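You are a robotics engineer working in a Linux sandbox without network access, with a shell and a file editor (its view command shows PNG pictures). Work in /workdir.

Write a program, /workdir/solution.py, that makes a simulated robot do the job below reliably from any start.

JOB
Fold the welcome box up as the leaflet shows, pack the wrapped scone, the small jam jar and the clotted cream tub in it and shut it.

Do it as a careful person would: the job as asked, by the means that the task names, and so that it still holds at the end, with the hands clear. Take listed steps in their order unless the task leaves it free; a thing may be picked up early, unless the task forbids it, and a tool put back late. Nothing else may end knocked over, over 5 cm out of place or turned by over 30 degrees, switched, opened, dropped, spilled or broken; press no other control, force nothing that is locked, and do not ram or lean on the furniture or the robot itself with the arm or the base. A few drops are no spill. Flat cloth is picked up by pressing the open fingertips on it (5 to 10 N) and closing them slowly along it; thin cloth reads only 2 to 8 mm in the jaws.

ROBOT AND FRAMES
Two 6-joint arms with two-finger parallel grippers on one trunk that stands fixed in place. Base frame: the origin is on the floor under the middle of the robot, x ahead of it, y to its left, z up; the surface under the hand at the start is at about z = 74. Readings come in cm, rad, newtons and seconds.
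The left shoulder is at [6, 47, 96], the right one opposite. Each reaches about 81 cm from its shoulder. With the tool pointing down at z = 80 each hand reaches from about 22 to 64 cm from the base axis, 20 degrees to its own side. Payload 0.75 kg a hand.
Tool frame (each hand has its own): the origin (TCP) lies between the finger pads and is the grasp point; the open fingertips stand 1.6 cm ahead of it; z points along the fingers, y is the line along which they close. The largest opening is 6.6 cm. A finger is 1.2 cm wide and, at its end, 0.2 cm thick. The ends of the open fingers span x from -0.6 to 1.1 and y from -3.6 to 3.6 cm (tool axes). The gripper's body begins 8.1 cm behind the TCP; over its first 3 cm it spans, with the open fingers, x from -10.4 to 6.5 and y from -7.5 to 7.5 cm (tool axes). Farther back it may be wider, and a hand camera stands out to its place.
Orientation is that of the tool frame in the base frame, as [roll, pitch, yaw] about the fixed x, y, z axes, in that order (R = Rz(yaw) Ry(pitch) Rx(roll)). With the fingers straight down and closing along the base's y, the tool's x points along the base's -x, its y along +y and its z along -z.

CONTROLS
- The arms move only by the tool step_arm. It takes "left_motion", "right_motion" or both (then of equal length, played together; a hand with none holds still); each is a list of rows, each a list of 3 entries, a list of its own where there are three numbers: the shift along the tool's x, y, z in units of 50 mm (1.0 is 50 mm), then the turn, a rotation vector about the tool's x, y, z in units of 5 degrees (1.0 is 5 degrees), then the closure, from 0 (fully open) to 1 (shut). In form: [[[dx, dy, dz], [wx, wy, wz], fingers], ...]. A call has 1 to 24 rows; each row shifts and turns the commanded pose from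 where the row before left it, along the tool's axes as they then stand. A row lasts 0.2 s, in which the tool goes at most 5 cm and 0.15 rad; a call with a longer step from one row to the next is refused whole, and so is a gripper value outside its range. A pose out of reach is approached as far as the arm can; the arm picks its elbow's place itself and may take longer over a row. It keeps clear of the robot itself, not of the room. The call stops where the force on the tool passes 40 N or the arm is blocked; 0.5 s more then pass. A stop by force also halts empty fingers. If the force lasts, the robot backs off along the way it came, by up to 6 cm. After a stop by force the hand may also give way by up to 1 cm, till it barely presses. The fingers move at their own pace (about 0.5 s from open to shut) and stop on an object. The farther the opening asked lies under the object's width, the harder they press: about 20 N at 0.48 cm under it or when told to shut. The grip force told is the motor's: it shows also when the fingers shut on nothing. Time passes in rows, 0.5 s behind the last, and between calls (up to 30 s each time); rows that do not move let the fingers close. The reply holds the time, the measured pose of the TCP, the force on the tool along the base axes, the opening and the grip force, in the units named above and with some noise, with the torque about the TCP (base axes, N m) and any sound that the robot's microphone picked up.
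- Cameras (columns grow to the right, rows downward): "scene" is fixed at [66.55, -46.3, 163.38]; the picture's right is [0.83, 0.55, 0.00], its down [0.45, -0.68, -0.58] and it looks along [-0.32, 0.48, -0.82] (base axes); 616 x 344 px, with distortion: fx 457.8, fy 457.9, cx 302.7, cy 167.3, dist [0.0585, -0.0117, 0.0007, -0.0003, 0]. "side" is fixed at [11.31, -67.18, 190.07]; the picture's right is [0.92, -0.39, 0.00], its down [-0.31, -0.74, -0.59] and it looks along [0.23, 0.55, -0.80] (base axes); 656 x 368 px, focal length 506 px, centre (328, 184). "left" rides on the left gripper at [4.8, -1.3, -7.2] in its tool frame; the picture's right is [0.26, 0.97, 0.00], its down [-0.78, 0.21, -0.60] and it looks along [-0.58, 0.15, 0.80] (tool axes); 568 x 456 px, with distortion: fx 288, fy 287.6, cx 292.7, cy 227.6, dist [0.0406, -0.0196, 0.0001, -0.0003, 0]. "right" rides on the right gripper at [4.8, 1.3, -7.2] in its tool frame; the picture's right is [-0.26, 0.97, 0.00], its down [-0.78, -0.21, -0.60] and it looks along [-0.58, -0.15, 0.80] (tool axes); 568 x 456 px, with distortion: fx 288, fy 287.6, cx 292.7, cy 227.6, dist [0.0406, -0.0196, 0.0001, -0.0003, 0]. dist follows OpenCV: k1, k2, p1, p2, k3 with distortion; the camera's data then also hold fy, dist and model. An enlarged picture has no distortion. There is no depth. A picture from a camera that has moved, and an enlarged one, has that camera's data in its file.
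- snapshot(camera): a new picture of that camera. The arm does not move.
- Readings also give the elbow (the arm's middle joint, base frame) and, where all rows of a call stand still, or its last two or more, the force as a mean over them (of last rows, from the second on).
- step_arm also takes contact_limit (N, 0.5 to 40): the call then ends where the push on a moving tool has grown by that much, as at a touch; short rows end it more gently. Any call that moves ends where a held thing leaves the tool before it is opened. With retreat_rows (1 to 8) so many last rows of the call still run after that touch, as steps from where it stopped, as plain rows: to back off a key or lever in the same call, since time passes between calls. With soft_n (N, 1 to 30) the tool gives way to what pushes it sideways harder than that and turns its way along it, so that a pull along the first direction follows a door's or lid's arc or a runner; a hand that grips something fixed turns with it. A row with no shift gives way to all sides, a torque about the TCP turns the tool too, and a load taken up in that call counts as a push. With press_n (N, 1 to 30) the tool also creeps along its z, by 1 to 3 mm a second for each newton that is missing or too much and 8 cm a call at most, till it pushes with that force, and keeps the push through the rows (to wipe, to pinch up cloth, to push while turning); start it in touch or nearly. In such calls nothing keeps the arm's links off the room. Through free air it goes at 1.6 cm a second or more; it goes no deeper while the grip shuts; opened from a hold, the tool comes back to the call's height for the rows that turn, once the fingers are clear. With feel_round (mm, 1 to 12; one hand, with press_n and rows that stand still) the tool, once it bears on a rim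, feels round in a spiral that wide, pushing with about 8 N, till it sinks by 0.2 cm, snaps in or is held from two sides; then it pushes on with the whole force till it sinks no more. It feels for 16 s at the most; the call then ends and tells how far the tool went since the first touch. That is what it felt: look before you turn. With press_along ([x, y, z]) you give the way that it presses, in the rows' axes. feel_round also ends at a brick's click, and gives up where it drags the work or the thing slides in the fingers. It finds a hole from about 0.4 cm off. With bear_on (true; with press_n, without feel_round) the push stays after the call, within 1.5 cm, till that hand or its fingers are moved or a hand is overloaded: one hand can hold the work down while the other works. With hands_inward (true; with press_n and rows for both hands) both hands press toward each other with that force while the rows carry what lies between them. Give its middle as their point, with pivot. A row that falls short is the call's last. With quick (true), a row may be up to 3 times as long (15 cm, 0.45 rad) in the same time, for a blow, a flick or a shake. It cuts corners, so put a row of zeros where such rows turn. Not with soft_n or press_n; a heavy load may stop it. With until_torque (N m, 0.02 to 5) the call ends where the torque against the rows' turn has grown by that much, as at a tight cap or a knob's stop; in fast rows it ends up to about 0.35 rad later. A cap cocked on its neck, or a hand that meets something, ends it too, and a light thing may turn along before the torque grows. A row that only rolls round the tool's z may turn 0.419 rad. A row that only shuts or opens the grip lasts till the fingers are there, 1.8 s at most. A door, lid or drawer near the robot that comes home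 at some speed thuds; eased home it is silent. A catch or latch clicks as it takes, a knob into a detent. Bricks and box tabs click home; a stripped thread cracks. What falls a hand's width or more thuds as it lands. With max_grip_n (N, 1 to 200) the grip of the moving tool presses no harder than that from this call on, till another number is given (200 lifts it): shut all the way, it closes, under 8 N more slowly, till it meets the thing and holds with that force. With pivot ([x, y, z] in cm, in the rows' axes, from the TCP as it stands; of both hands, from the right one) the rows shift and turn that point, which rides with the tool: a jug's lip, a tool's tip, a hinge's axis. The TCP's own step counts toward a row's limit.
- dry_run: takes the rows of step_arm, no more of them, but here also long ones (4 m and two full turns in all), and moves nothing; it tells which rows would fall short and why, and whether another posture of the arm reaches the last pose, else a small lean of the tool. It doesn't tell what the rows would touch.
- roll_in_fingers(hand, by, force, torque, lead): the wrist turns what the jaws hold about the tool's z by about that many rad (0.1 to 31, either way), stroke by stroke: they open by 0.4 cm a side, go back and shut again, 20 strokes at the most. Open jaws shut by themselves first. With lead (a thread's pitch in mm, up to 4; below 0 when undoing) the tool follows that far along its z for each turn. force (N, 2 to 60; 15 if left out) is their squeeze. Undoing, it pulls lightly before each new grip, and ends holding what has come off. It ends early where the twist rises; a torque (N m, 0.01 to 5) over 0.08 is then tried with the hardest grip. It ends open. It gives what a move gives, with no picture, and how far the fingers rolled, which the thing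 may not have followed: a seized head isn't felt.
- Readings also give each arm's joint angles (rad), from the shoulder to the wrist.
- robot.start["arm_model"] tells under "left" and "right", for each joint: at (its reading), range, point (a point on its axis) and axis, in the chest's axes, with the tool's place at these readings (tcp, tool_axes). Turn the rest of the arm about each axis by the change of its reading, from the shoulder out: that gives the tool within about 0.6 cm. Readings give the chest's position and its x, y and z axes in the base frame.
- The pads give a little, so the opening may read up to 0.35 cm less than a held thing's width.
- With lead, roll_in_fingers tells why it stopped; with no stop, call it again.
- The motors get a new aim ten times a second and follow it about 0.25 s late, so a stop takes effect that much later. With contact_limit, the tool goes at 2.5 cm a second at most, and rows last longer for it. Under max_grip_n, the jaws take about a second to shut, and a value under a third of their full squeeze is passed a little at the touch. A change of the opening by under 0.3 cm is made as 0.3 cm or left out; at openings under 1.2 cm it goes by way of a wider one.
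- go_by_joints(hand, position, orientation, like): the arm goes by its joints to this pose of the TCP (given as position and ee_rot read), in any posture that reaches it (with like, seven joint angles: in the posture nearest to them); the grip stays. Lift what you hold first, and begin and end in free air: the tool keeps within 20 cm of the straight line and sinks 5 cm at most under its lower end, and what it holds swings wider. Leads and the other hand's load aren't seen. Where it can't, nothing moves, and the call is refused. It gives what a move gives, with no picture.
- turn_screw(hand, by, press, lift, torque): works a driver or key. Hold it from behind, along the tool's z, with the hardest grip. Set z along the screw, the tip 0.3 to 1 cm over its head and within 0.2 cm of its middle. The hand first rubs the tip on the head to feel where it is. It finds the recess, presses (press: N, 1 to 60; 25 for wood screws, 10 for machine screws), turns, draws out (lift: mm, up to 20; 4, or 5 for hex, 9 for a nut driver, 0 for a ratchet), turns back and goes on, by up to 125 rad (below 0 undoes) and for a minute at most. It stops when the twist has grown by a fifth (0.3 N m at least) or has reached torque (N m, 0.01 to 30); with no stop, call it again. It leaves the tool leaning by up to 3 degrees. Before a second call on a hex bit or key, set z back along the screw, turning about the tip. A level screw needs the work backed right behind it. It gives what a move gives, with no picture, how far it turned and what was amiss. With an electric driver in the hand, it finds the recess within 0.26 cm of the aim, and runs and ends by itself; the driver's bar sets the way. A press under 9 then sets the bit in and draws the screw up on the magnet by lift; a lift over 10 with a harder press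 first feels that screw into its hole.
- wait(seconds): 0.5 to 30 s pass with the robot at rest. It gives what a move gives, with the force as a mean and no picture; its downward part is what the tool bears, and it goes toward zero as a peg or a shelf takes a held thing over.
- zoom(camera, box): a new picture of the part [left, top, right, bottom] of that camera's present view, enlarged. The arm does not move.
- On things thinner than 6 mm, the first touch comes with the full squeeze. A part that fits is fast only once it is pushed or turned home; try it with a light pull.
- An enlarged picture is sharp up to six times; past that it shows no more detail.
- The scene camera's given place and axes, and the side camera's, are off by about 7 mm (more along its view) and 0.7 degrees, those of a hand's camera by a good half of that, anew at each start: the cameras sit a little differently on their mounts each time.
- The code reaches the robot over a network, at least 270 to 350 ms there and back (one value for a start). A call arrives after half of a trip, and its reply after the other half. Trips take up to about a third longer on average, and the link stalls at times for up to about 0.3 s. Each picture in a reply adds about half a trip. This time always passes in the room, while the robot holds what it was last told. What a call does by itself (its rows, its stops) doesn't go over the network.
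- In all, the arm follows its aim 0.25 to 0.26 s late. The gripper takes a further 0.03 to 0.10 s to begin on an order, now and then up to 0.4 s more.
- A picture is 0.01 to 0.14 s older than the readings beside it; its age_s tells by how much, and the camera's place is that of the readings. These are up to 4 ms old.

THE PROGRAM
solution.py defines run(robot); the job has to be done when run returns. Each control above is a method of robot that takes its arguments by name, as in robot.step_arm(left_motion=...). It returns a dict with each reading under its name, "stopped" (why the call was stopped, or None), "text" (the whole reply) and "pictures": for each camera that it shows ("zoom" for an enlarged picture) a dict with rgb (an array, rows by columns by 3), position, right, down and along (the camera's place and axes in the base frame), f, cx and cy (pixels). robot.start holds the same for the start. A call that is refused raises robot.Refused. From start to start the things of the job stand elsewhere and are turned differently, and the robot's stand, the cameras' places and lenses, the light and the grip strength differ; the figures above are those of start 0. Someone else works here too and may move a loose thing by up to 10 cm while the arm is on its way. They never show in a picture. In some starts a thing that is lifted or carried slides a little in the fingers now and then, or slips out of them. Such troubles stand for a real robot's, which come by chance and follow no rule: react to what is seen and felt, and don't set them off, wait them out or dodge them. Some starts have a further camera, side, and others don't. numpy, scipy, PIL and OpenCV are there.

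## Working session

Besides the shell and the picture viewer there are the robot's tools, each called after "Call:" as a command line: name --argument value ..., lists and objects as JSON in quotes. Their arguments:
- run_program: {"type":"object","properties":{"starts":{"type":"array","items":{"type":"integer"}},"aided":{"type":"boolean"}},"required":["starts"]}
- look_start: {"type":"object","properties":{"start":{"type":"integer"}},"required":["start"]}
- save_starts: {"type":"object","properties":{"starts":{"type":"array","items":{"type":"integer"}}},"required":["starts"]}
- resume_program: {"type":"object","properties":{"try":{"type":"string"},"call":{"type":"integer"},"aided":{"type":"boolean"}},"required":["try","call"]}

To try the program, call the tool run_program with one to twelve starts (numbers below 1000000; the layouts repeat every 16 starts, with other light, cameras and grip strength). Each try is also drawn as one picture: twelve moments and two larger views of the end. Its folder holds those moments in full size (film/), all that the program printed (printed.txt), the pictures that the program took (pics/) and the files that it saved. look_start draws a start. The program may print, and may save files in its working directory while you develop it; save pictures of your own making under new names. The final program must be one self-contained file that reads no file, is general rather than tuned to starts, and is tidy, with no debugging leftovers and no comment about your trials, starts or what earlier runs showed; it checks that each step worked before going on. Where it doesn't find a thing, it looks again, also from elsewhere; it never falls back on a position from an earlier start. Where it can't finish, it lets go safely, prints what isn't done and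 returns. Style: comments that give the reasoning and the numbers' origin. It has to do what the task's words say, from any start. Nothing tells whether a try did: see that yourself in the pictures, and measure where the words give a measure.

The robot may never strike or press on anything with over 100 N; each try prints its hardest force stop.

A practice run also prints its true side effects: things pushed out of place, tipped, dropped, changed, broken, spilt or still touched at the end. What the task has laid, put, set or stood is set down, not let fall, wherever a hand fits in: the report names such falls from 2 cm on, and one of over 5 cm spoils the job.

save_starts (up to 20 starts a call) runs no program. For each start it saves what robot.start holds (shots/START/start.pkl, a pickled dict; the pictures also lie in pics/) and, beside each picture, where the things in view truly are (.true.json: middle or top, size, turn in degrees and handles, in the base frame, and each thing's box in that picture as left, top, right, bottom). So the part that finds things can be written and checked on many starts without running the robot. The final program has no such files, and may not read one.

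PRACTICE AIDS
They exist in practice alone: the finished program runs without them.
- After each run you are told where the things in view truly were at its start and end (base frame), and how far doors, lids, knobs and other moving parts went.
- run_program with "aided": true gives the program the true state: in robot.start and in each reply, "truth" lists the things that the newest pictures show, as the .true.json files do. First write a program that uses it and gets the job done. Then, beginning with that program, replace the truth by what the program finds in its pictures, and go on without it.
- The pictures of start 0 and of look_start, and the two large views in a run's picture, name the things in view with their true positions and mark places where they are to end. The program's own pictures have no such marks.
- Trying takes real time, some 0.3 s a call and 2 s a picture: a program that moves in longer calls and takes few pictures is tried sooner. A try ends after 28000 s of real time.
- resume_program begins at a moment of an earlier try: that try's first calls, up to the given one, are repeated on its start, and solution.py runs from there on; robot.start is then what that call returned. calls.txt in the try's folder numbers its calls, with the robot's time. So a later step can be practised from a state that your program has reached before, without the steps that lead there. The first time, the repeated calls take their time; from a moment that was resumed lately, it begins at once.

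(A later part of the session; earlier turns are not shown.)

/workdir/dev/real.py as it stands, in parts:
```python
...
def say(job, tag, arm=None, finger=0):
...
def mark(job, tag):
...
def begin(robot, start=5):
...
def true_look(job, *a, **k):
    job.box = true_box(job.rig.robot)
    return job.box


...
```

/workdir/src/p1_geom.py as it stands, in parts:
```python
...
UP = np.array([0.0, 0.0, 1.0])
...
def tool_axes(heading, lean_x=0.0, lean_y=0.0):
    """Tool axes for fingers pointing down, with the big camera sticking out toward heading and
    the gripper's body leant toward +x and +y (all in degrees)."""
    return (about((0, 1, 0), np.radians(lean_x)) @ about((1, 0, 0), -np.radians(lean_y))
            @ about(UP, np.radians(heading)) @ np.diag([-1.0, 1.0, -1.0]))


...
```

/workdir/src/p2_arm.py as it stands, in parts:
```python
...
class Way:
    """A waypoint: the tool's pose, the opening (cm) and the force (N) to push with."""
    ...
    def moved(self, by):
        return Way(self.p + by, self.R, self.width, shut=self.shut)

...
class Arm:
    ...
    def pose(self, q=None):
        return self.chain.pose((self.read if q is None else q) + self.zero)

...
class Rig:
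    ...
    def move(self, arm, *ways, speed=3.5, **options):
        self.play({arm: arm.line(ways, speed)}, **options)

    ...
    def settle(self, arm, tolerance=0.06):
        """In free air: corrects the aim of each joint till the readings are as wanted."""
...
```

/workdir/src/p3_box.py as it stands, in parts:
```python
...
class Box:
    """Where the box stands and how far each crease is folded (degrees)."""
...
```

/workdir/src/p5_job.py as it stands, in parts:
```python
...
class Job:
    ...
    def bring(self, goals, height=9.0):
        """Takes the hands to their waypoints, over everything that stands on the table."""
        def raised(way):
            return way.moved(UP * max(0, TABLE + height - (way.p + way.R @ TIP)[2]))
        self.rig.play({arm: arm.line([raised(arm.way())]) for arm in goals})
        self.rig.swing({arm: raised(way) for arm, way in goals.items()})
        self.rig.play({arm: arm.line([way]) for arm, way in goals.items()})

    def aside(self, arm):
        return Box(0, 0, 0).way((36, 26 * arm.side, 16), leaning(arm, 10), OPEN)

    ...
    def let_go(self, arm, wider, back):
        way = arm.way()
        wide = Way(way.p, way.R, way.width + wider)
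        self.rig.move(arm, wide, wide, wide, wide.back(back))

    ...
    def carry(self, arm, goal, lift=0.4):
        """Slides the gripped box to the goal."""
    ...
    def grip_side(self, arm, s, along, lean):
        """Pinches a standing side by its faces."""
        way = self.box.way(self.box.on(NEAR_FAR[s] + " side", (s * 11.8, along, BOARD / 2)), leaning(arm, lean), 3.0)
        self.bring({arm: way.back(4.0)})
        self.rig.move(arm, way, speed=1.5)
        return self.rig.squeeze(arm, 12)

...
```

```bash
cd /workdir && cat src/p3_box.py src/p5_job.py
```

```text
# ---------------------------------------------------------------- the box

# The box's frame stands on the table under the middle of its base: x across the box, away from
# the robot, y toward the lid. Outlines are those of the flat blank, in cm.
BOARD = 0.3
AXIS_Z = 0.14
SIDE_X, WALL_Y, EAR_Y, WING_X = 8.65, 8.17, 7.82, 8.19
TOP_Y, INNER_Y, END_Y, LID_Y, FLAP_Y = 13.47, 14.14, 19.12, 13.47, 28.8
SIDE_HEIGHT, WALL_HEIGHT, WING_WIDTH, FLAP_WIDTH = 5.13, 5.3, 4.38, 4.3


def mirrored(half):
    return half + [(-x, y) for x, y in half[::-1]]


def make_panels():
    """name: (parent, outline, a point of the crease, the direction from the crease into the panel)"""
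    panels = {
        "base": (None, mirrored([(SIDE_X, -WALL_Y), (SIDE_X, WALL_Y)]), None, None),
        "front": ("base", mirrored([(8.66, -TOP_Y), (8.66, -WALL_Y)]), (0, -WALL_Y), (0, -1)),
        "top": ("front", mirrored([(8.28, -INNER_Y), (8.28, -TOP_Y)]), (0, -TOP_Y), (0, -1)),
        "inner": ("top", mirrored([(7.95, -END_Y), (8.25, -INNER_Y)]), (0, -INNER_Y), (0, -1)),
        "back": ("base", mirrored([(8.55, WALL_Y), (8.55, LID_Y)]), (0, WALL_Y), (0, 1)),
        "lid": ("back", mirrored([(WING_X, LID_Y), (WING_X, FLAP_Y)]), (0, LID_Y), (0, 1)),
        "flap": ("lid", mirrored([(7.68, FLAP_Y), (6.5, 33.1)]), (0, FLAP_Y), (0, 1)),
    }
    wing = [(WING_X, 14.0), (8.95, 14.2), (9.86, 14.77), (10.79, 15.78), (11.69, 17.17), (12.56, 18.9),
            (12.56, 26.25), (WING_X, 27.95)]
    side = [(SIDE_X, -EAR_Y), (13.78, -EAR_Y), (13.78, EAR_Y), (SIDE_X, EAR_Y)]
    ear = [(8.9, EAR_Y), (13.59, EAR_Y), (13.59, 11.71), (12.56, 13.73), (8.9, 13.73)]
    for s, name in ((-1, "near"), (1, "far")):
        panels[name + " side"] = ("base", [(s * x, y) for x, y in side[::s]], (s * SIDE_X, 0), (s, 0))
        panels[name + " wing"] = ("lid", [(s * x, y) for x, y in wing[::s]], (s * WING_X, 0), (s, 0))
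        for e, end in ((-1, "front"), (1, "back")):
            panels[f"{name} {end} ear"] = (name + " side", [(s * x, e * y) for x, y in ear[::s * e]],
                                           (0, e * EAR_Y), (0, e))
    return panels


PANELS = make_panels()
NEAR_FAR = {-1: "near", 1: "far"}
FRONT_BACK = {-1: "front", 1: "back"}


class Box:
    """Where the box stands and how far each crease is folded (degrees)."""

    def __init__(self, x, y, yaw, folds=None):
        self.origin, self.yaw = np.array([x, y, TABLE]), yaw
        self.axes = about(UP, np.radians(yaw))
        self.folds = dict.fromkeys(PANELS, 0.0) | (folds or {})

    def but(self, **folds):
        return Box(*self.origin[:2], self.yaw, self.folds | folds)

    def point(self, at):
        return self.origin + np.asarray(at, float) @ self.axes.T

    def local(self, p):
        return (np.asarray(p, float) - self.origin) @ self.axes

    def placing(self, name):
        """(R, t) that carry the panel from the flat blank to its place in the box's frame."""
        parent, _, crease, out = PANELS[name]
        if parent is None:
            return np.eye(3), np.zeros(3)
        R, t = self.placing(parent)
        turn, pivot = about((out[1], -out[0], 0), np.radians(self.folds[name])), np.array([*crease, AXIS_Z])
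        return R @ turn, t + R @ (pivot - turn @ pivot)

    def on(self, name, flat):
        """Points given on the flat blank, in the box's frame."""
        R, t = self.placing(name)
        return np.asarray(flat, float) @ R.T + t

    def way(self, at, axes, width, finger=0, push=(0, 0, 0), shut=False):
        """A waypoint in the box's frame. At `at` is the middle of the fingertips or, with finger
        +1 or -1, the inner edge of the fingertip on that side of the tool's y."""
        R = self.axes @ axes
        p = self.point(at) - R @ (TIP + (0, finger * width / 2, 0))
        return Way(p, R, width, self.axes @ np.array(push, float), shut)


# ---------------------------------------------------------------- the job

HOLD_N = 17.0
# A crease's stiffness (N cm / rad for each cm of its length). Held at an angle, it comes to
# rest at KEEP times that angle less SLACK degrees, within some seconds.
CREASE, KEEP, SLACK = 1.92, 0.623, 4.3
X, Y = np.eye(3)[:2]


def spring(angle, length):
    """The torque (N cm) that holds a crease at this angle a moment after it got there."""
    return CREASE * length * np.radians(0.5 * angle + SLACK)


def corner(axes):
    """How far the lower corner of a fingertip, 1 cm wide, lies under its middle."""
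    return UP * 0.5 * abs(axes[2, 0])


def leaning(arm, away, lean_x=0.0):
    """Fingers closing across the box, the hand leant toward its own arm's side, out of the other's way."""
    return tool_axes(90 * arm.side, lean_x, away * arm.side)


class Job:
    def __init__(self, robot):
        self.rig = Rig(robot)
        self.left, self.right = self.rig.arms
        self.box = None

    # ------------------------------------------------------------ coming, holding and going

    def bring(self, goals, height=9.0):
        """Takes the hands to their waypoints, over everything that stands on the table."""
        def raised(way):
            return way.moved(UP * max(0, TABLE + height - (way.p + way.R @ TIP)[2]))
        self.rig.play({arm: arm.line([raised(arm.way())]) for arm in goals})
        self.rig.swing({arm: raised(way) for arm, way in goals.items()})
        self.rig.play({arm: arm.line([way]) for arm, way in goals.items()})

    def aside(self, arm):
        return Box(0, 0, 0).way((36, 26 * arm.side, 16), leaning(arm, 10), OPEN)

    def holding(self, at, axes, height=0.0, newtons=0.0):
        return self.box.way(np.array([*at, BOARD + height]) + corner(axes), axes, OPEN, push=-UP * newtons)

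    def press(self, arm, at, axes):
        self.rig.move(arm, self.holding(at, axes), self.holding(at, axes, 0, HOLD_N), speed=0.8)

    def release(self, arm, by=2.0):
        way = arm.way()
        self.rig.move(arm, way.moved(0), way.moved(UP * by))

    def let_go(self, arm, wider, back):
        way = arm.way()
        wide = Way(way.p, way.R, way.width + wider)
        self.rig.move(arm, wide, wide, wide, wide.back(back))

    # ------------------------------------------------------------ moving the box

    def carry(self, arm, goal, lift=0.4):
        """Slides the gripped box to the goal."""
        start, way = self.box, arm.way()
        at, axes = start.local(way.p), start.axes.T @ way.R

        def held(f, height):
            box = Box(*(start.origin + f * (goal.origin - start.origin))[:2], start.yaw + f * (goal.yaw - start.yaw))
            return Way(box.point(at) + UP * height, box.axes @ axes, way.width, shut=True)

        self.rig.move(arm, *[held(f, lift) for f in np.linspace(0, 1, 5)], held(1, 0), speed=1.2)
        self.box = Box(*goal.origin[:2], goal.yaw, start.folds)

    def grip_ear(self, s):
        """Pinches a flat back ear across its width, one fingertip in the slit beside the back wall."""
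        way = self.box.way((s * (8.81 + 5.3 / 2), 9.6, 0), tool_axes(-90 * s), 5.3)
        self.bring({self.left: way.moved(UP * 0.9)})
        self.rig.settle(self.left)
        self.rig.move(self.left, way, Way(way.p, way.R, way.width, -6 * UP), speed=0.4)
        return self.rig.squeeze(self.left, 12)

    def grip_side(self, arm, s, along, lean):
        """Pinches a standing side by its faces."""
        way = self.box.way(self.box.on(NEAR_FAR[s] + " side", (s * 11.8, along, BOARD / 2)), leaning(arm, lean), 3.0)
        self.bring({arm: way.back(4.0)})
        self.rig.move(arm, way, speed=1.5)
        return self.rig.squeeze(arm, 12)

    # ------------------------------------------------------------ folding

    def tilt_side(self, s):
        """Turns the gripped ear, and the side with it, about the side's crease; the table holds the base level."""
        way, pivot = self.left.way(), self.box.point((s * SIDE_X, 0, AXIS_Z))
        ways = []
        for angle in np.arange(0, 51, 5):
            turn = about(self.box.axes @ Y, -s * np.radians(angle))
            ways.append(Way(pivot + turn @ (way.p - pivot) + UP * 0.2 * min(1, angle / 20), turn @ way.R, way.width, shut=True))
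        self.rig.move(self.left, *ways, speed=0.6)
        self.rig.rest(4)
        self.rig.move(self.left, *ways[:4:-1], speed=1.2)
        self.let_go(self.left, 0.6, 3.0)

    def sweep_ways(self, panel, edge, axes, start, end, length):
        """Waypoints that fold a raised panel with the inner face of an open finger, 1 cm beyond its edge."""
        _, _, crease, out = PANELS[panel]
        out = np.array([*out, 0.0])
        finger, radius = np.sign(axes[:, 1] @ out), (np.array(edge) - crease) @ out[:2]
        slope = np.degrees(np.arctan2(-axes[:, 2] @ out, -axes[2, 2])) + 4
        flat, ways = np.array([*edge, 0.0]), []
        for a in np.linspace(start, end, int((end - start) / 7) + 2):
            along, across = cosd(a) * out + sind(a) * UP, cosd(a) * UP - sind(a) * out
            b = max(a, 90 - slope)
            at = self.box.but(**{panel: a}).on(panel, flat) - 1.2 * (cosd(b) * out + sind(b) * UP)
            at[2] = max(at[2], 0.4 + corner(axes)[2])
            torque = spring(a, length) * min(1, (a - start) / 25)
            ways.append(self.box.way(at, axes, OPEN, finger, across * torque / (radius - 0.6) - 2 * along * (a < 70)))
        return [ways[0].moved(self.box.axes @ out * 1.5)] + ways

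    def sweep(self, arm, ways, seconds=5):
        self.rig.move(arm, *ways, speed=0.9)
        self.rig.rest(seconds)
        say(self, 'swept', arm)
        back = [way.moved(0) for way in ways[:-10:-2]]
        self.rig.move(arm, *back, back[-1].moved(UP * 3), speed=2.0)

    def fold_side(self, s):
        name, at, axes = NEAR_FAR[s] + " side", (-2 * s, -2), leaning(self.right, 33)
        ways = self.sweep_ways(name, (13.78 * s, 2.5), leaning(self.left, 22), self.box.folds[name], 140, 15.6)
        self.bring({self.right: self.holding(at, axes, 2), self.left: ways[0]})
        self.press(self.right, at, axes)
        self.sweep(self.left, ways)
        self.release(self.right)

    def ear_ways(self, arm, s, e, end=135):
        name, ways = f"{NEAR_FAR[s]} {FRONT_BACK[e]} ear", []
        start = self.box.folds[name]
        for a in np.linspace(start - 20, end, int((end - start) / 12) + 3):
            box = self.box.but(**{name: a})
            normal = box.placing(name)[0] @ UP
            at = box.on(name, (s * 10.2, e * (EAR_Y + 4.4), -0.3))
            push = normal * spring(a, 4.7) / 4.4 * (a > start)
            ways.append(self.box.way(at, leaning(arm, 33, -s * 22 * max(0, -cosd(a))), 0.0, 0, push))
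        return ways

    def fold_ears(self, e):
        arm, holder = (self.left, self.right) if e > 0 else (self.right, self.left)
        at, axes = (0, -3 * e), leaning(holder, 25)
        for s in (-1, 1):
            ways = self.ear_ways(arm, s, e)
            self.bring({arm: ways[0]} | ({holder: self.holding(at, axes, 2)} if s < 0 else {}))
            if s < 0:
                self.press(holder, at, axes)
            self.rig.move(arm, *ways, speed=1.0)
            self.rig.rest(4)
            say(self, 'swept', arm)
            self.rig.move(arm, *[way.moved(0) for way in ways[:-8:-2]], speed=2.0)
            say(self, 'ear')
        self.release(holder)
```

```bash
cd /workdir && cat dev/real.py dev/body.py dev/build.py dev/go.py dev/env.py
```

```text
# ---------------------------------------------------------------- dev only
import pickle, base64
OFFSETS = {5: ([.58, .55, -.01, -1.97, -.62, -.9], [-1.13, .52, -.6, 1.6, 1.73, -4.96]),
           13: ([.47, .49, -.48, -1.7, .25, -1.92], [.14, -.42, .34, -.07, -.44, 1.75])}
NAMES = {'left side': 'near side', 'right side': 'far side', 'front wall': 'front', 'wall top': 'top', 'inner wall': 'inner',
         'back wall': 'back', 'lid': 'lid', 'lid flap': 'flap', 'left lid wing': 'near wing', 'right lid wing': 'far wing',
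         'left front ear': 'near front ear', 'left back ear': 'near back ear', 'right front ear': 'far front ear', 'right back ear': 'far back ear'}
SHORT = {v: ''.join(w[0] for w in v.split()) if ' ' in v else v for v in NAMES.values()}


class Counted:
    def __init__(self, robot, n=0):
        self._r, self.n, self.start, self.Refused, self.truth, self.fresh = robot, n, robot.start, robot.Refused, {}, set()
        self.note(robot.start)

    def note(self, r):
        if 'truth' in r:
            self.fresh = set()
            for t in r['truth']:
                k = t['name'].replace('welcome box ', ''); k = NAMES.get(k, k)
                self.truth[k] = t; self.fresh.add(k)
        if r.get('sound'): print('   SOUND', r['sound'])
        if r.get('stopped'): print('   STOP', r['stopped'])

    def __getattr__(self, name):
        f = getattr(self._r, name)
        def call(**kw):
            self.n += 1
            r = f(**kw); self.note(r); return r
        return call


def true_box(robot):
    if type(robot._r).__name__ == 'Sim': return robot._r.box()
    T = robot.truth; b = T['welcome box']; a = np.radians(b['yaw']); s = 0; w = 0
    for k, loc in (('near side', -8.65), ('far side', 8.65), ('front', -8.17j), ('back', 8.17j)):
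        if k in robot.fresh: s += (complex(*T[k]['pivot'][:2]) - complex(*b['centre'][:2])) * np.conj(loc)
    if abs(s) > 200: a = (a + np.angle(s)) / 2
    return Box(*b['centre'][:2], np.degrees(a), {k: T[k]['now'] for k in SHORT if k in T})


def say(job, tag, arm=None, finger=0):
    robot = job.rig.robot; b = true_box(robot); t = ''
    if arm is not None:
        p, R = arm.pose(); F = job.rig.reply.get(arm.name + '_wrist_force', [0, 0, 0])
        t = 'tip%s F%s w%.2f' % (np.round(b.local(p + R @ (TIP + [0, finger * job.rig.opening(arm) / 2, 0])), 2).tolist(), np.round(F @ b.axes).astype(int).tolist(), job.rig.opening(arm))
    sim = type(robot._r).__name__ == 'Sim'
    print(tag, t, 'box(%.1f %.1f %.1f %s)' % (*b.origin[:2], b.yaw, '' if sim else 't%s' % robot.truth['welcome box']['tilt']),
          ' '.join('%s%s%.0f' % (SHORT[k], '=' if sim or k in robot.fresh else '~', v) for k, v in b.folds.items() if abs(v) > 0.6))


def mark(job, tag):
    robot = job.rig.robot
    if type(robot._r).__name__ == 'Sim':
        robot._r.label = tag; return
    job.rig.robot = None
    blob = pickle.dumps((robot.n, robot.truth, to_plain(job)))
    job.rig.robot = robot
    open('state_%s.pkl' % tag, 'wb').write(blob)
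    print('[%s call %d t=%.0f]' % (tag, robot.n, job.rig.reply['time_s']))


def to_plain(x, memo=None):
    memo = {} if memo is None else memo
    if type(x).__name__ in globals() and isinstance(globals()[type(x).__name__], type) and hasattr(x, '__dict__') and not isinstance(x, Rotation):
        if id(x) in memo: return ('@ref', id(x))
        memo[id(x)] = 1
        return ('@obj', id(x), type(x).__name__, to_plain(x.__dict__, memo))
    if isinstance(x, dict): return {k: to_plain(v, memo) for k, v in x.items() if k not in ('pictures', 'rgb', 'truth')}
    if isinstance(x, (list, tuple)): return type(x)(to_plain(v, memo) for v in x)
    return x


def from_plain(x, memo=None):
    memo = {} if memo is None else memo
    if isinstance(x, tuple) and x and isinstance(x[0], str) and x[0] == '@ref': return memo[x[1]]
    if isinstance(x, tuple) and x and isinstance(x[0], str) and x[0] == '@obj':
        o = memo[x[1]] = object.__new__(globals()[x[2]]); o.__dict__.update(from_plain(x[3], memo)); return o
    if isinstance(x, dict): return {k: from_plain(v, memo) for k, v in x.items()}
    if isinstance(x, (list, tuple)): return type(x)(from_plain(v, memo) for v in x)
    return x


def begin(robot, start=5):
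    if type(robot).__name__ != 'Sim': TIP[2] = 1.35
    if STATE:
        n, truth, plain = pickle.loads(base64.b64decode(STATE)); job = from_plain(plain)
        job.rig.robot = Counted(robot, n); job.rig.robot.truth = truth | job.rig.robot.truth
        return job
    job = Job(Counted(robot))
    if type(robot).__name__ != 'Sim' and start in OFFSETS:
        job.rig.left.zero, job.rig.right.zero = np.radians(OFFSETS[start])
    return job


def true_look(job, *a, **k):
    job.box = true_box(job.rig.robot)
    return job.box


def probe(job, arm, ways):
    p0, R0 = arm.aim; rows = []
    for w in ways:
        q, _ = arm.solve(w, arm.posture(w) if arm.posture(w) is not None else arm.q); p, R = arm.chain.pose(q)
        rows.append([(R0.T @ (p - p0) / 5).tolist(), np.degrees(to_vector(R0.T @ R) / 5).tolist(), 1 - w.width / OPEN]); p0, R0 = p, R
    return job.rig.robot.dry_run(**{arm.name + '_motion': rows})
STEPS = []
def step(f): STEPS.append(f); return f
@step
def near(j):
    j.grip_ear(-1); say(j, 'grip', j.left); j.carry(j.left, Box(39, 5, 0)); true_look(j); j.tilt_side(-1); true_look(j); say(j, 'tilted'); j.fold_side(-1)
@step
def far(j):
    j.bring({j.right: j.aside(j.right)})
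    j.grip_side(j.left, -1, 2, 15); j.carry(j.left, Box(35.5, 5, 0)); j.let_go(j.left, 2.5, 4); true_look(j); say(j, 'moved')
    j.grip_ear(1); say(j, 'grip', j.left); j.tilt_side(1); true_look(j); say(j, 'tilted'); j.fold_side(1)
@step
def fears(j):
    j.bring({j.right: j.aside(j.right)})
    j.grip_side(j.left, 1, 2, 15); j.carry(j.left, Box(38, 5, 0)); j.let_go(j.left, 2.5, 4); true_look(j); say(j, 'moved')
    j.fold_ears(-1)
@step
def bears(j):
    j.fold_ears(1)
def run(robot):
    j = begin(robot); names = [f.__name__ for f in STEPS]
    for f in STEPS[names.index(getattr(j, 'at', names[0])):]:
        true_look(j); j.at = f.__name__; mark(j, j.at); f(j); say(j, 'END ' + j.at)
    j.at = 'next'; mark(j, 'next')
"""usage: build.py body.py [try_dir tag]  -> solution.py (dev)"""
import sys,glob,base64,pickle,os
os.chdir('/workdir')
def source(body,state=''):
    s=''.join(open(f).read() for f in sorted(glob.glob('src/p[1-8]*.py')))
    return s+open('dev/real.py').read()+'\nSTATE = %r\n'%state+open(body).read()
if __name__=='__main__':
    state=''
    if len(sys.argv)>2:
        d=glob.glob('runs/'+sys.argv[2]+'*')[0]; blob=open(f'{d}/state_{sys.argv[3]}.pkl','rb').read(); state=base64.b64encode(blob).decode()
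        print('resume',os.path.basename(d),'call',pickle.loads(blob)[0])
    s=source(sys.argv[1],state); compile(s,'solution.py','exec'); open('solution.py','w').write(s)
import sys; sys.path.insert(0,'/workdir/dev')
import build, lsim, numpy as np, time
def go(body,film=True,**kw):
    G={}; exec(compile(build.source(body),'sol','exec'),G); kw.setdefault('box',(44.8,3,-6))
    s=lsim.Sim(G,**kw); s.film=film; t=time.time()
    try: G['run'](s)
    except G['Trouble'] as e: print('TROUBLE',e)
    print('sim %.0f s real %.0f s'%(s.d.time,time.time()-t)); return s
import sys; sys.path.insert(0,'/workdir/dev')
import build, pickle, numpy as np
exec(compile(build.source('/workdir/dev/body.py'),'sol','exec'),globals())
np.set_printoptions(precision=2,suppress=True,linewidth=200)
st=pickle.load(open('/workdir/shots/5/start.pkl','rb')); L,R=Arm('left',st),Arm('right',st); W=Box(0,0,0)
```

```bash
cd /workdir && cat runs/033_start5/printed.txt; ls runs/033_start5 runs/033_start5/film; cat dev/cam.py; python3 -c "
import json
d=json.load(open('shots/5/pics/000_scene.true.json')) if __import__('os').path.exists('shots/5/pics/000_scene.true.json') else None
print(json.dumps(d)[:2500])
"; ls shots/5 shots/5/pics
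```

```text
[near call 0 t=0]
grip tip[-11.37, 9.57, -0.06] F[-1, 1, 19] w4.70 box(44.5 3.1 -6.0 t0) 
tilted  box(39.4 5.0 0.3 t0) ns=23 fs=1
swept tip[-2.27, 2.51, 2.77] F[-11, 6, 9] w6.60 box(39.5 5.0 0.3 t0) ns=143 nfe=-18 nbe=-18 fs=1
END near  box(39.5 5.0 0.2 t0) ns=83 nfe=-6 nbe=-6 fs=1
[far call 22 t=57]
moved  box(35.5 5.4 0.8 t0) ns=83 nfe=-6 nbe=-6 fs=1
grip tip[11.33, 9.89, 0.18] F[2, -1, 20] w4.92 box(35.6 5.3 0.8 t0) ns=83 nfe~-6 nbe=-6 fs=1
tilted  box(35.2 5.3 1.7 t0) ns=83 nfe~-6 nbe=-6
swept tip[1.05, 2.7, 1.42] F[-1, 1, 3] w6.40 box(35.2 5.3 1.9 t0) ns=83 nfe=-6 nbe=-6
END far  box(35.2 5.3 1.9 t0) ns=83 nfe=-6 nbe=-6
[fears call 54 t=140]
moved  box(34.3 5.3 0.2 t0) ns=83 nfe~-6 nbe~-6
Traceback (most recent call last):
  File "solution.py", line 688, in run
    true_look(j); j.at = f.__name__; mark(j, j.at); f(j); say(j, 'END ' + j.at)
                                                    ~^^^
  File "solution.py", line 681, in fears
    j.fold_ears(-1)
    ~~~~~~~~~~~^^^^
  File "solution.py", line 548, in fold_ears
    self.bring({arm: ways[0]} | ({holder: self.holding(at, axes, 2)} if s < 0 else {}))
    ~~~~~~~~~~^^^^^^^^^^^^^^^^^^^^^^^^^^^^^^^^^^^^^^^^^^^^^^^^^^^^^^^^^^^^^^^^^^^^^^^^^
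  File "solution.py", line 438, in bring
    self.rig.play({arm: arm.line([way]) for arm, way in goals.items()})
    ~~~~~~~~~~~~~^^^^^^^^^^^^^^^^^^^^^^^^^^^^^^^^^^^^^^^^^^^^^^^^^^^^^^
  File "solution.py", line 281, in play
    raise Stopped(f"{short[0]}: {reply[short[0]]}")
<run_path>.Stopped: right hand out of reach, approached as far as the arm can: row 3 (row 3: the arm would meet the robot's body; short by 1.7 cm and 0.0 rad)
runs/033_start5:
calls.txt
film
film.png
pics
printed.txt
solution.py
state_far.pkl
state_fears.pkl
state_near.pkl

runs/033_start5/film:
00_0s.png
01_12s.png
02_23s.png
03_47s.png
04_59s.png
05_71s.png
06_82s.png
07_96s.png
08_109s.png
09_138s.png
10_154s.png
11_164s.png
import cv2
class Cam:
    def __init__(self, pic):
        self.rgb = pic.get('rgb')
        self.p = np.array(pic['position'], float)
        u, _, vt = np.linalg.svd(np.array([pic['right'], pic['down'], pic['along']], float).T)
        self.R = u @ vt
        self.fx = pic['f']; self.fy = pic.get('fy', pic['f']); self.cx = pic['cx']; self.cy = pic['cy']
        self.dist = np.array(pic.get('dist', np.zeros(5)), float)
    def project(self, P):
        c = (np.asarray(P, float) - self.p) @ self.R
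        z = np.maximum(c[..., 2], 1e-3)
        x = c[..., 0] / z; y = c[..., 1] / z
        r2 = np.minimum(x*x + y*y, 2.5); k1, k2, p1, p2, k3 = self.dist
        k = 1 + r2*(k1 + r2*(k2 + r2*k3))
        return np.stack([self.fx*(x*k + 2*p1*x*y + p2*(r2 + 2*x*x)) + self.cx,
                         self.fy*(y*k + p1*(r2 + 2*y*y) + 2*p2*x*y) + self.cy], -1)
    def rays(self, uv):
        K = np.array([[self.fx, 0, self.cx], [0, self.fy, self.cy], [0, 0, 1.]])
        xy = cv2.undistortPoints(np.asarray(uv, float).reshape(-1, 1, 2), K, self.dist).reshape(-1, 2)
        return np.c_[xy, np.ones(len(xy))] @ self.R.T
    def on_plane(self, uv, z):
        d = self.rays(uv)
        return self.p + d * ((z - self.p[2]) / d[:, 2])[:, None]
{"time_s": 0.0, "things": [{"name": "welcome box", "centre": [44.8, 3.0, 74.1], "size": [17.3, 16.3, 0.3], "yaw": -6.0, "tilt": 0, "foot_top_z": [74.0, 74.3], "box": [261, 168, 341, 218]}, {"name": "wrapped scone", "centre": [61.6, -16.2, 75.5], "size": [5.6, 5.6, 3.1], "yaw": 135.0, "tilt": 0, "foot_top_z": [74.0, 77.1], "box": [264, 134, 282, 149]}, {"name": "welcome box inside", "top": [44.8, 3.2, 74.3], "size": [14.6, 12.6], "yaw": -6.0}, {"name": "small jam jar", "centre": [44.7, -21.6, 75.6], "size": [4.3, 4.3, 3.2], "yaw": 63.0, "tilt": 0, "foot_top_z": [74.0, 77.2], "box": [322, 134, 335, 149]}, {"name": "clotted cream tub", "centre": [38.3, -30.2, 75.3], "size": [5.4, 5.4, 2.6], "yaw": -17.0, "tilt": 0, "foot_top_z": [74.0, 76.6], "box": [346, 125, 363, 139]}, {"name": "welcome box left side", "centre": [33.6, 4.3, 74.1], "moves": "turns", "axis": [0.11, 0.99, 0.0], "pivot": [36.2, 4.0, 74.1], "now": -0.0, "shut_open": [90.0, 0.0], "box": [318, 184, 358, 224]}, {"name": "welcome box left back ear", "centre": [34.8, 15.0, 74.1], "handles":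 [[36.1, 17.1, 74.1]], "moves": "turns", "axis": [0.99, -0.11, 0.0], "pivot": [34.4, 12.0, 74.1], "now": 0.0, "shut_open": [90.0, 0.0], "box": [309, 218, 336, 238]}, {"name": "welcome box back wall", "centre": [46.0, 13.8, 74.1], "moves": "turns", "axis": [0.99, -0.11, 0.0], "pivot": [45.7, 11.1, 74.1], "now": -0.0, "shut_open": [90.0, 0.0], "box": [250, 199, 317, 231]}, {"name": "welcome box left front ear", "centre": [32.4, -6.4, 74.1], "handles": [[33.2, -8.8, 74.1]], "moves": "turns", "axis": [-0.99, 0.11, 0.0], "pivot": [32.7, -3.5, 74.1], "now": -0.0, "shut_open": [90.0, 0.0], "box": [341, 173, 362, 189]}, {"name": "welcome box front wall", "centre": [43.6, -7.7, 74.1], "moves": "turns", "axis": [-0.99, 0.11, 0.0], "pivot": [43.9, -5.1, 74.1], "now": -0.0, "shut_open": [90.0, 0.0], "box": [288, 158, 349, 183]}, {"name": "welcome box inner wall", "centre": [43.0, -13.6, 74.1], "handles": [[42.8, -15.4, 74.1]], "moves": "turns", "axis": [-0.99, 0.11, 0.0], "pivot": [43.3, -11.0, 74.1], "now": -0.0, "shut_open": [90.0, 0.0], "box": [298, 149, 353, 171]}, {"name": "welcome box left lid wing", "centre": [37.0, 25.5, 74.1], "handles": [[35.5, 26.9, 74.1]], "moves": "turns", "axis": [0.11, 0.99, 0.0], "pivot": [39.0, 24.9, 74.1], "now": 0.0, "shut_open": [90.0, 0.0], "box": [280, 232, 313, 273]}, {"name": "welcome box wall top", "centre": [43.3, -10.7, 74.1], "moves": "turns", "axis": [-0.99, 0.11, 0.0], "pivot": [
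shots/5:
pics
start.pkl

shots/5/pics:
000_left.json
000_left.png
000_left.true.json
000_right.json
000_right.png
000_right.true.json
000_scene.json
000_scene.png
000_scene.true.json
000_side.json
000_side.png
000_side.true.json
```

View /workdir/runs/033_start5/film.png

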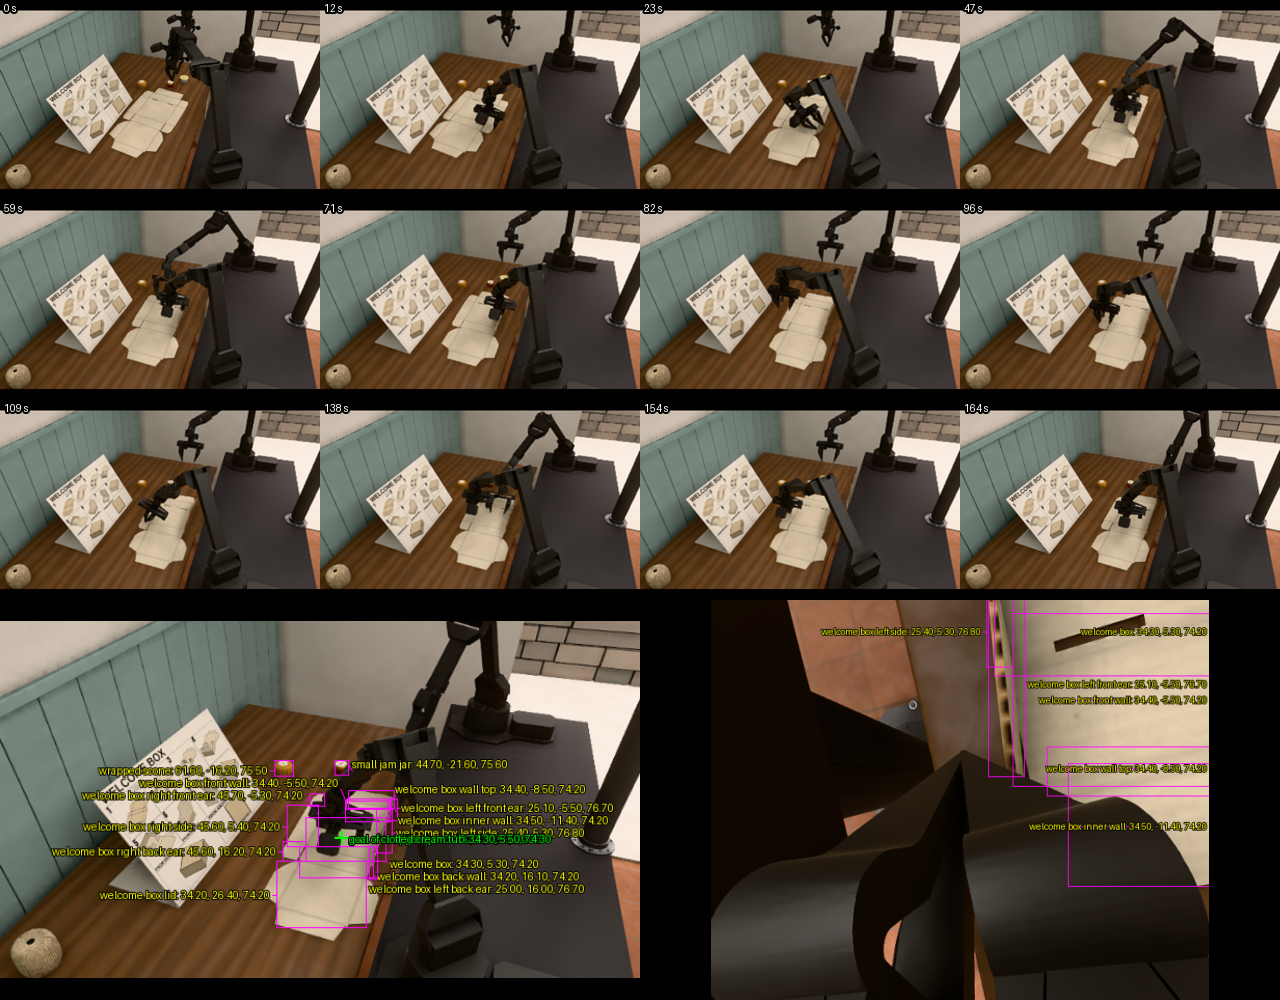

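```bash
cd /workdir && cat dev/an_calib.py dev/an_calib2.py dev/an_tips2.py
```

```text
import pickle,sys,numpy as np
exec(open('dev/kin.py').read()); exec(open('dev/cam.py').read())
from scipy.optimize import least_squares
np.set_printoptions(precision=2,suppress=True,linewidth=170)
HALF=[(2.8,-19.12),(3.05,-19.42),(6.15,-19.42),(6.42,-19.12),(7.95,-19.12),(8.27,-13.5),(8.68,-13.5),(8.68,-8.85),(8.55,-8.2),(8.6,-7.85),(8.9,-7.85),(8.9,-13.73),(12.55,-13.73),(13.58,-11.7),(13.58,-7.82),(13.78,-7.82),(13.78,7.82),(13.6,7.82),(13.6,11.72),(12.58,13.73),(8.9,13.73),(8.9,7.82),(8.6,7.82),(8.55,8.17),(8.55,13.4),(8.18,13.42),(8.2,14.0),(8.95,14.2),(9.86,14.77),(10.79,15.78),(11.69,17.17),(12.55,18.9),(12.57,26.25),(8.22,27.95),(8.17,28.62),(7.66,28.68),(6.5,33.1)]
OUT=np.array(HALF+[(-u,v) for u,v in HALF[::-1]])
def samples(step=0.4):
    P=[];N=[]
    for a,b in zip(OUT,np.roll(OUT,-1,0)):
        L=np.linalg.norm(b-a)
        if L<1.0 or (8.4<abs(a[0])<9 and 8.4<abs(b[0])<9): continue
        t=(b-a)/L
        for s in np.arange(0.25,L-0.2,step): P.append(a+t*s); N.append([t[1],-t[0]])
    return np.array(P),np.array(N)
SP,SN=samples()
def box_pose(truth):
    loc={'welcome box':(0,0),'welcome box back wall':(0,10.82),'welcome box front wall':(0,-10.83),'welcome box inner wall':(0,-16.76),'welcome box left back ear':(-11.3,10.76),'welcome box left front ear':(-11.3,-10.76),'welcome box right back ear':(11.3,10.76),'welcome box right front ear':(11.3,-10.76),'welcome box left side':(-11.32,0),'welcome box right side':(11.32,0),'welcome box lid':(0,21.14),'welcome box wall top':(0,-13.81)}
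    A=np.array([loc[t['name']] for t in truth if t['name'] in loc]); B=np.array([t['centre'][:2] for t in truth if t['name'] in loc])
    a=A-A.mean(0); b=B-B.mean(0); yaw=np.arctan2((a[:,0]*b[:,1]-a[:,1]*b[:,0]).sum(),(a*b).sum())
    R=np.array([[np.cos(yaw),-np.sin(yaw)],[np.sin(yaw),np.cos(yaw)]]); return B.mean(0)-R@A.mean(0),R
def fit(pic,o,R2):
    c=Cam(pic); p0,R0=c.p.copy(),c.R.copy()
    W=SP@R2.T+o; Nw=SN@R2.T
    facing=((c.p[:2]-W)*Nw).sum(1)>0
    P=np.c_[W,np.where(facing,74.27,74.27)]; Q=np.c_[W+0.05*Nw,P[:,2]]
    g=cv2.GaussianBlur(c.rgb.astype(np.float32)[...,1],(0,0),0.7); H,Wd=g.shape
    x=np.zeros(6)
    def setx(x): c.p=p0+x[:3]; c.R=rotv(x[3:])@R0
    for it,rng in enumerate((45,35,25,12,6,4,3)):
        setx(x); uv=c.project(P); n=c.project(Q)-uv
        t=c.project(P+0.05*np.c_[-Nw[:,1],Nw[:,0],0*Nw[:,0]])-uv; nn=np.c_[t[:,1],-t[:,0]]; nn/=np.linalg.norm(nn,axis=1)[:,None]+1e-9; n=nn*np.sign((nn*n).sum(1))[:,None]
        s=np.arange(-rng-3,rng+3.01,0.5); pts=(uv[:,None]+s[None,:,None]*n[:,None]).astype(np.float32)
        prof=cv2.remap(g,pts[...,0],pts[...,1],cv2.INTER_LINEAR,borderValue=-1000)
        d=prof[:,4:-8]-prof[:,8:-4]; ok=(prof[:,:-12]>120)&(prof[:,12:]>33)&(prof[:,12:]<0.7*prof[:,:-12])
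        d=np.where(ok,d,0); k=d.argmax(1); good=(d.max(1)>25)&(k>0)&(k<d.shape[1]-1)
        i=np.arange(len(k)); kk=np.clip(k,1,d.shape[1]-2); a,b,cc=d[i,kk-1],d[i,kk],d[i,kk+1]
        off=s[6:-6][kk]+0.5*np.clip(0.5*(a-cc)/np.minimum(a-2*b+cc,-1e-3),-.5,.5)
        tg=uv+off[:,None]*n
        def res(x):
            setx(x); return np.r_[((c.project(P[good])-tg[good])*n[good]).sum(1),x[:3]/0.7,x[3:]/0.07]
        r=least_squares(res,x,loss='cauchy',f_scale=max(rng/6,0.5)); x=r.x
    e=res(x)[:-6]; return x,c,good.sum(),np.mean(np.abs(e)<1),np.median(np.abs(e)),(P[good],e)
if __name__=='__main__':
  for run in sys.argv[1:]:
    D=pickle.load(open(f'runs/{run}/out.pkl','rb')); o,R2=box_pose(D['truth']); res=[]
    for k,d in enumerate(D['out']):
        x,c,n,fr,md,_=fit(d['pic'],o,R2); h=d['name']; c0=Cam(d['pic'])
        p=np.array(d['r'][h+'_position']); R=rpy(d['r'][h+'_ee_rot'])
        tcp=c.p+rotv(x[3:])@(p-c0.p)
        if k%2==0: print(h[0],n,'%.2f %.2f'%(fr,md),'dTCP',tcp-p,'rot base',np.degrees(x[3:]),'rot tool',np.degrees(R.T@x[3:]),'dTCP tool',R.T@(tcp-p))
        res.append(dict(name=h,q=np.array(d['r'][h+'_joint angles'])[J6],qc=d['qc'],p=p,R=R,cp=c.p,cR=c.R,cp0=c0.p,cR0=c0.R,n=n,fr=fr))
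    pickle.dump((res,D['model']),open(f'runs/{run}/fit.pkl','wb'))
import pickle,sys,numpy as np
exec(open('dev/kin.py').read()); exec(open('dev/cam.py').read())
from scipy.optimize import least_squares
np.set_printoptions(precision=2,suppress=True,linewidth=170)
def grav(ch,q):
    p,R,pts,axs=ch.fk(q,True)
    # masses: upper arm, forearm, wrist+gripper
    coms=[(1,0.8,(pts[1]+pts[2])/2),(2,0.4,(pts[2]+pts[3])/2),(3,0.4,(pts[3]+pts[4])/2),(5,1.0,p+R@np.array([-1.0,0,-11]))]
    t=np.zeros(6)
    for k,m,c in coms:
        for j in range(k+1): t[j]+=np.cross(c-pts[j],[0,0,-9.81*m])@axs[j]/100
    return t
if __name__=='__main__':
  for run in sys.argv[1:]:
    res,model=pickle.load(open(f'runs/{run}/fit.pkl','rb'))
    for h in ('left','right'):
        ch=Chain(model[h],np.array([0,0,96.])); D=[d for d in res if d['name']==h and d['fr']>0.89 and d['n']>80]
        for d in D:
            d['g']=grav(ch,d['q']); p,R=ch.fk(d['q']); d['mp']=R.T@(d['cp0']-p); d['mR']=R.T@d['cR0']; d['s']=np.tanh((d['qc']-d['q'])/0.002)
        for mode in range(4):
            def f(x,raw=False):
                out=[]
                for d in D:
                    q=d['q']+x[:6]+(mode>=1)*x[12:18]*d['g']+(mode>=2)*x[18:24]*np.tanh(d['g']/0.05)+(mode>=3)*x[24:30]*d['s']
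                    p,R=ch.fk(q); cp=p+R@(d['mp']+x[6:9]); cR=R@rotv(x[9:12])@d['mR']
                    tip=np.array([0,0,1.6]); ct=rotv(x[9:12]).T@(tip-d['mp']-x[6:9]); 
                    e=(d['cp']+d['cR']@d['mR'].T@ct)-(p+R@tip)
                    out.append(np.r_[e/0.05,logr(d['cR']@cR.T)/0.003])
                if raw: return np.array(out)
                return np.r_[np.ravel(out),x[:6]/0.03,x[6:9]/0.25,x[9:12]/0.005,x[12:18]/0.02,x[18:]/0.01]
            r=least_squares(f,np.zeros(30),loss='soft_l1'); x=r.x; e=f(x,True)
            print(run,h,mode,len(D),'rms pos',np.sqrt((e[:,:3]**2).mean(0))*0.05,'rot',np.degrees(np.sqrt((e[:,3:]**2).mean(0))*0.003))
            if mode in(0,3): print('    off',np.degrees(x[:6]),'mount',x[6:9],np.degrees(x[9:12]),'\n    comp',np.degrees(x[12:18]),'bl',np.degrees(x[18:24]),'dir',np.degrees(x[24:]))
import pickle,sys,numpy as np,json,glob
exec(open('dev/kin.py').read()); exec(open('dev/cam.py').read())
from scipy.optimize import least_squares
sys.path.insert(0,'dev'); from mont import mont
np.set_printoptions(precision=3,suppress=True,linewidth=170)
MOUNT={('13','left'):([-0.1,-0.12,0.47],[0.36,0.43,0.05]),('13','right'):([0.22,0.01,-0.18],[-0.37,-0.04,0.04]),('5','left'):([-0.15,-0.22,0.69],[-0.28,-0.06,0.04]),('5','right'):([-0.27,-0.07,0.52],[-0.24,-0.22,-0.05])}
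for st in ('13','5'):
    D=pickle.load(open(f'runs/006_start{st}/out.pkl','rb'))
    for h in ('left','right'):
        ch=Chain(D['model'][h],np.array([0,0,96.])); L=[d for d in D['out'] if d['name']==h]
        mx=np.max([d['pic']['rgb'][...,1] for d in L],0).astype(np.float32); mx=np.percentile([d['pic']['rgb'][...,1] for d in L],80,axis=0).astype(np.float32)
        ps=[]
        for d in L:
            p,R=ch.fk(np.array(d['r'][h+'_joint angles'])[J6]); c=Cam(d['pic']); ps.append(R.T@(c.p-p))
        c.R=rotv(np.radians(MOUNT[st,h][1]))@R.T@c.R; c.p=np.mean(ps,0)+MOUNT[st,h][0]
        print(st,h,np.mean(ps,0),L[0]['r'][h+'_width'])
        for sg in (-1,1):
            a=c.project([0.2,sg*3.3,1.6]); inside=c.project([0.3,sg*3.55,0.3]); x0,y0=int(a[0])-70,int(a[1])-60
            sub=cv2.resize(mx[y0:y0+140,x0:x0+140],None,fx=4,fy=4,interpolation=cv2.INTER_LINEAR)
            m=(sub<105).astype(np.uint8); n,l=cv2.connectedComponents(m); k=l[int(inside[1]-y0)*4,int(inside[0]-x0)*4]
            cs=max(cv2.findContours((l==k).astype(np.uint8),cv2.RETR_EXTERNAL,cv2.CHAIN_APPROX_NONE)[0],key=len)[:,0]
            P=(cv2.approxPolyDP(cs,5,True)[:,0]+0.5)/4-0.5+[x0,y0]
            r=c.rays(P); Z=c.p+r*((1.65-c.p[2])/r[:,2])[:,None]
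            print('   ',sg,' '.join('(%.2f,%.2f)'%tuple(z[:2]) for z in Z))
```

```bash
cd /workdir && cat > /tmp/b1.py <<'E'
def run(robot):
    j = begin(robot); true_look(j)
    j.bring({j.right: j.aside(j.right)})
    j.grip_side(j.left, -1, 2, 15); j.carry(j.left, Box(35.5, 5, 0)); j.let_go(j.left, 2.5, 4); true_look(j); say(j, 'moved')
    s=1
    for k,du in enumerate((0,-0.1,0.1,-0.2,0.2,-0.3,0.3)):
        way = j.box.way((s * (8.81 + 5.3 / 2+du), 9.6, 0), tool_axes(-90 * s), 5.3)
        if k==0: j.bring({j.left: way.moved(UP * 0.9)}); mark(j,'pre')
        else: j.rig.move(j.left, way.moved(UP * 0.9))
        j.rig.settle(j.left)
        if k==0: j.rig.robot.snapshot(camera='left')
        j.rig.move(j.left, way, Way(way.p, way.R, way.width, -6 * UP), speed=0.4)
        say(j,'du %.1f'%du,j.left,-1); p,R=j.left.pose(); print(np.round(R[2],3))
        if k==0: j.rig.robot.snapshot(camera='left')
        j.rig.move(j.left, way.moved(UP * 0.9))
E
python3 dev/build.py /tmp/b1.py 033 far
```

```text
resume 033_start5 call 22
```

Call:
resume_program --try "033_start5" --call 22 --aided true

```text
start 5: the program ran to its end; ended at 144 s after 63 calls; force stops 0; side effects: none; picture: runs/034_start5/film.png
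truly, at the start (base frame, cm): welcome box middle [44.8, 3.0, 74.1], turned -6.0 degrees; wrapped scone middle [61.6, -16.2, 75.5], turned 135.0 degrees; welcome box inside top [44.8, 3.2, 74.3], turned -6.0 degrees; small jam jar middle [44.7, -21.6, 75.6], turned 63.0 degrees; clotted cream tub middle [38.3, -30.2, 75.3], turned -17.0 degrees; welcome box left side middle [33.6, 4.3, 74.1], turned to -0.0 degrees (shut 90.0, open 0.0); welcome box left back ear middle [34.8, 15.0, 74.1], turned to 0.0 degrees (shut 90.0, open 0.0); welcome box back wall middle [46.0, 13.8, 74.1], turned to -0.0 degrees (shut 90.0, open 0.0); welcome box left front ear middle [32.4, -6.4, 74.1], turned to -0.0 degrees (shut 90.0, open 0.0); welcome box front wall middle [43.6, -7.7, 74.1], turned to -0.0 degrees (shut 90.0, open 0.0); welcome box inner wall middle [43.0, -13.6, 74.1], turned to -0.0 degrees (shut 90.0, open 0.0); welcome box left lid wing middle [37.0, 25.5, 74.1], turned to 0.0 degrees (shut 90.0, open 0.0); welcome box wall top middle [43.3, -10.7, 74.1], turned to -0.0 degrees (shut 90.0, open 0.0); welcome box lid middle [47.2, 24.0, 74.1], turned to 0.0 degrees (shut 90.0, open 0.0); welcome box right side middle [56.1, 1.8, 74.1], turned to -0.0 degrees (shut 90.0, open 0.0); welcome box right back ear middle [57.2, 12.5, 74.1], turned to 0.0 degrees (shut 90.0, open 0.0)
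truly, at the end (base frame, cm): welcome box middle [35.4, 5.4, 74.2], turned 1.0 degrees; wrapped scone middle [61.6, -16.2, 75.5], turned 135.0 degrees; welcome box inside top [35.4, 5.5, 74.3], turned 1.0 degrees; small jam jar middle [44.7, -21.6, 75.6], turned 63.0 degrees; clotted cream tub middle [38.3, -30.2, 75.3], turned -17.0 degrees; welcome box right back ear middle [46.6, 16.2, 74.2], turned to -0.0 degrees (shut 90.0, open 0.0); welcome box right side middle [46.7, 5.5, 74.2], turned to 0.3 degrees (shut 90.0, open 0.0); welcome box back wall middle [35.3, 16.2, 74.2], turned to -0.0 degrees (shut 90.0, open 0.0); welcome box right lid wing middle [45.4, 26.9, 74.2], turned to 0.3 degrees (shut 90.0, open 0.0); welcome box lid middle [35.2, 26.5, 74.1], turned to -0.0 degrees (shut 90.0, open 0.0); welcome box right front ear middle [46.8, -5.3, 74.2], turned to 0.3 degrees (shut 90.0, open 0.0); welcome box left back ear middle [26.0, 16.0, 76.7], turned to -5.7 degrees (shut 90.0, open 0.0); welcome box left side middle [26.4, 5.3, 76.8], turned to 83.2 degrees (shut 90.0, open 0.0); welcome box inner wall middle [35.6, -11.4, 74.2], turned to -0.0 degrees (shut 90.0, open 0.0); welcome box front wall middle [35.5, -5.5, 74.2], turned to 0.3 degrees (shut 90.0, open 0.0); leaflet middle [71.2, 20.2, 87.3], turned -92.0 degrees
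truly, parts that move: welcome box left side turns from 90 (shut) to 0 (open) degrees: -0 at the start, -1.2 to 142.9 on the way, 83.2 at the end; welcome box left back ear turns from 90 (shut) to 0 (open) degrees: 0 at the start, -18.3 to 0.5 on the way, -5.7 at the end; welcome box back wall turns from 90 (shut) to 0 (open) degrees: -0 at the start, -0.4 to 0.5 on the way, -0 at the end; welcome box left front ear turns from 90 (shut) to 0 (open) degrees: -0 at the start, -18.3 to 0.2 on the way, -5.8 at the end; welcome box front wall turns from 90 (shut) to 0 (open) degrees: -0 at the start, -0 to 0.3 on the way, 0.3 at the end; welcome box inner wall turns from 90 (shut) to 0 (open) degrees: -0 at the start, -0 to -0 on the way, -0 at the end; welcome box left lid wing turns from 90 (shut) to 0 (open) degrees: 0 at the start, 0 to 0 on the way, 0 at the end; welcome box wall top turns from 90 (shut) to 0 (open) degrees: -0 at the start, -0 to -0 on the way, 0 at the end
moved  box(35.4 5.4 0.8 t0) ns=83 nfe=-6 nbe=-6 fs=1
[pre call 35 t=83]
du 0.0 tip[8.81, 9.61, 0.18] F[8, -4, 19] w5.38 box(35.4 5.4 0.8 t0) ns=83 nfe~-6 nbe=-6 fs=1
[-0.006  0.001 -1.   ]
du -0.1 tip[8.58, 9.67, 0.1] F[-6, 4, 16] w5.38 box(35.4 5.4 0.8 t0) ns=83 nfe~-6 nbe=-6 fs=1
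[ 0.001 -0.006 -1.   ]
du 0.1 tip[8.61, 9.74, 0.16] F[2, -2, 18] w5.39 box(35.5 5.4 0.3 t0) ns=83 nfe~-6 nbe=-6 fs=1
[ 0.004 -0.001 -1.   ]
du -0.2 tip[8.38, 9.58, 0.16] F[5, -3, 16] w5.34 box(35.5 5.4 0.2 t0) ns=83 nfe~-6 nbe=-6
[-0.006  0.001 -1.   ]
du 0.2 tip[9.01, 9.47, -0.09] F[3, -2, 9] w5.29 box(35.4 5.4 0.8 t0) ns=83 nfe~-6 nbe=-6
[ 0.     0.001 -1.   ]
du -0.3 tip[8.48, 9.82, 0.18] F[-3, 3, 16] w5.38 box(35.3 5.4 0.8 t0) ns=83 nfe~-6 nbe=-6
[ 0.005 -0.005 -1.   ]
du 0.3 tip[8.91, 9.8, 0.08] F[3, -3, 22] w5.42 box(35.3 5.4 0.8 t0) ns=83 nfe~-6 nbe=-6
[ 0.006 -0.009 -1.   ]
```

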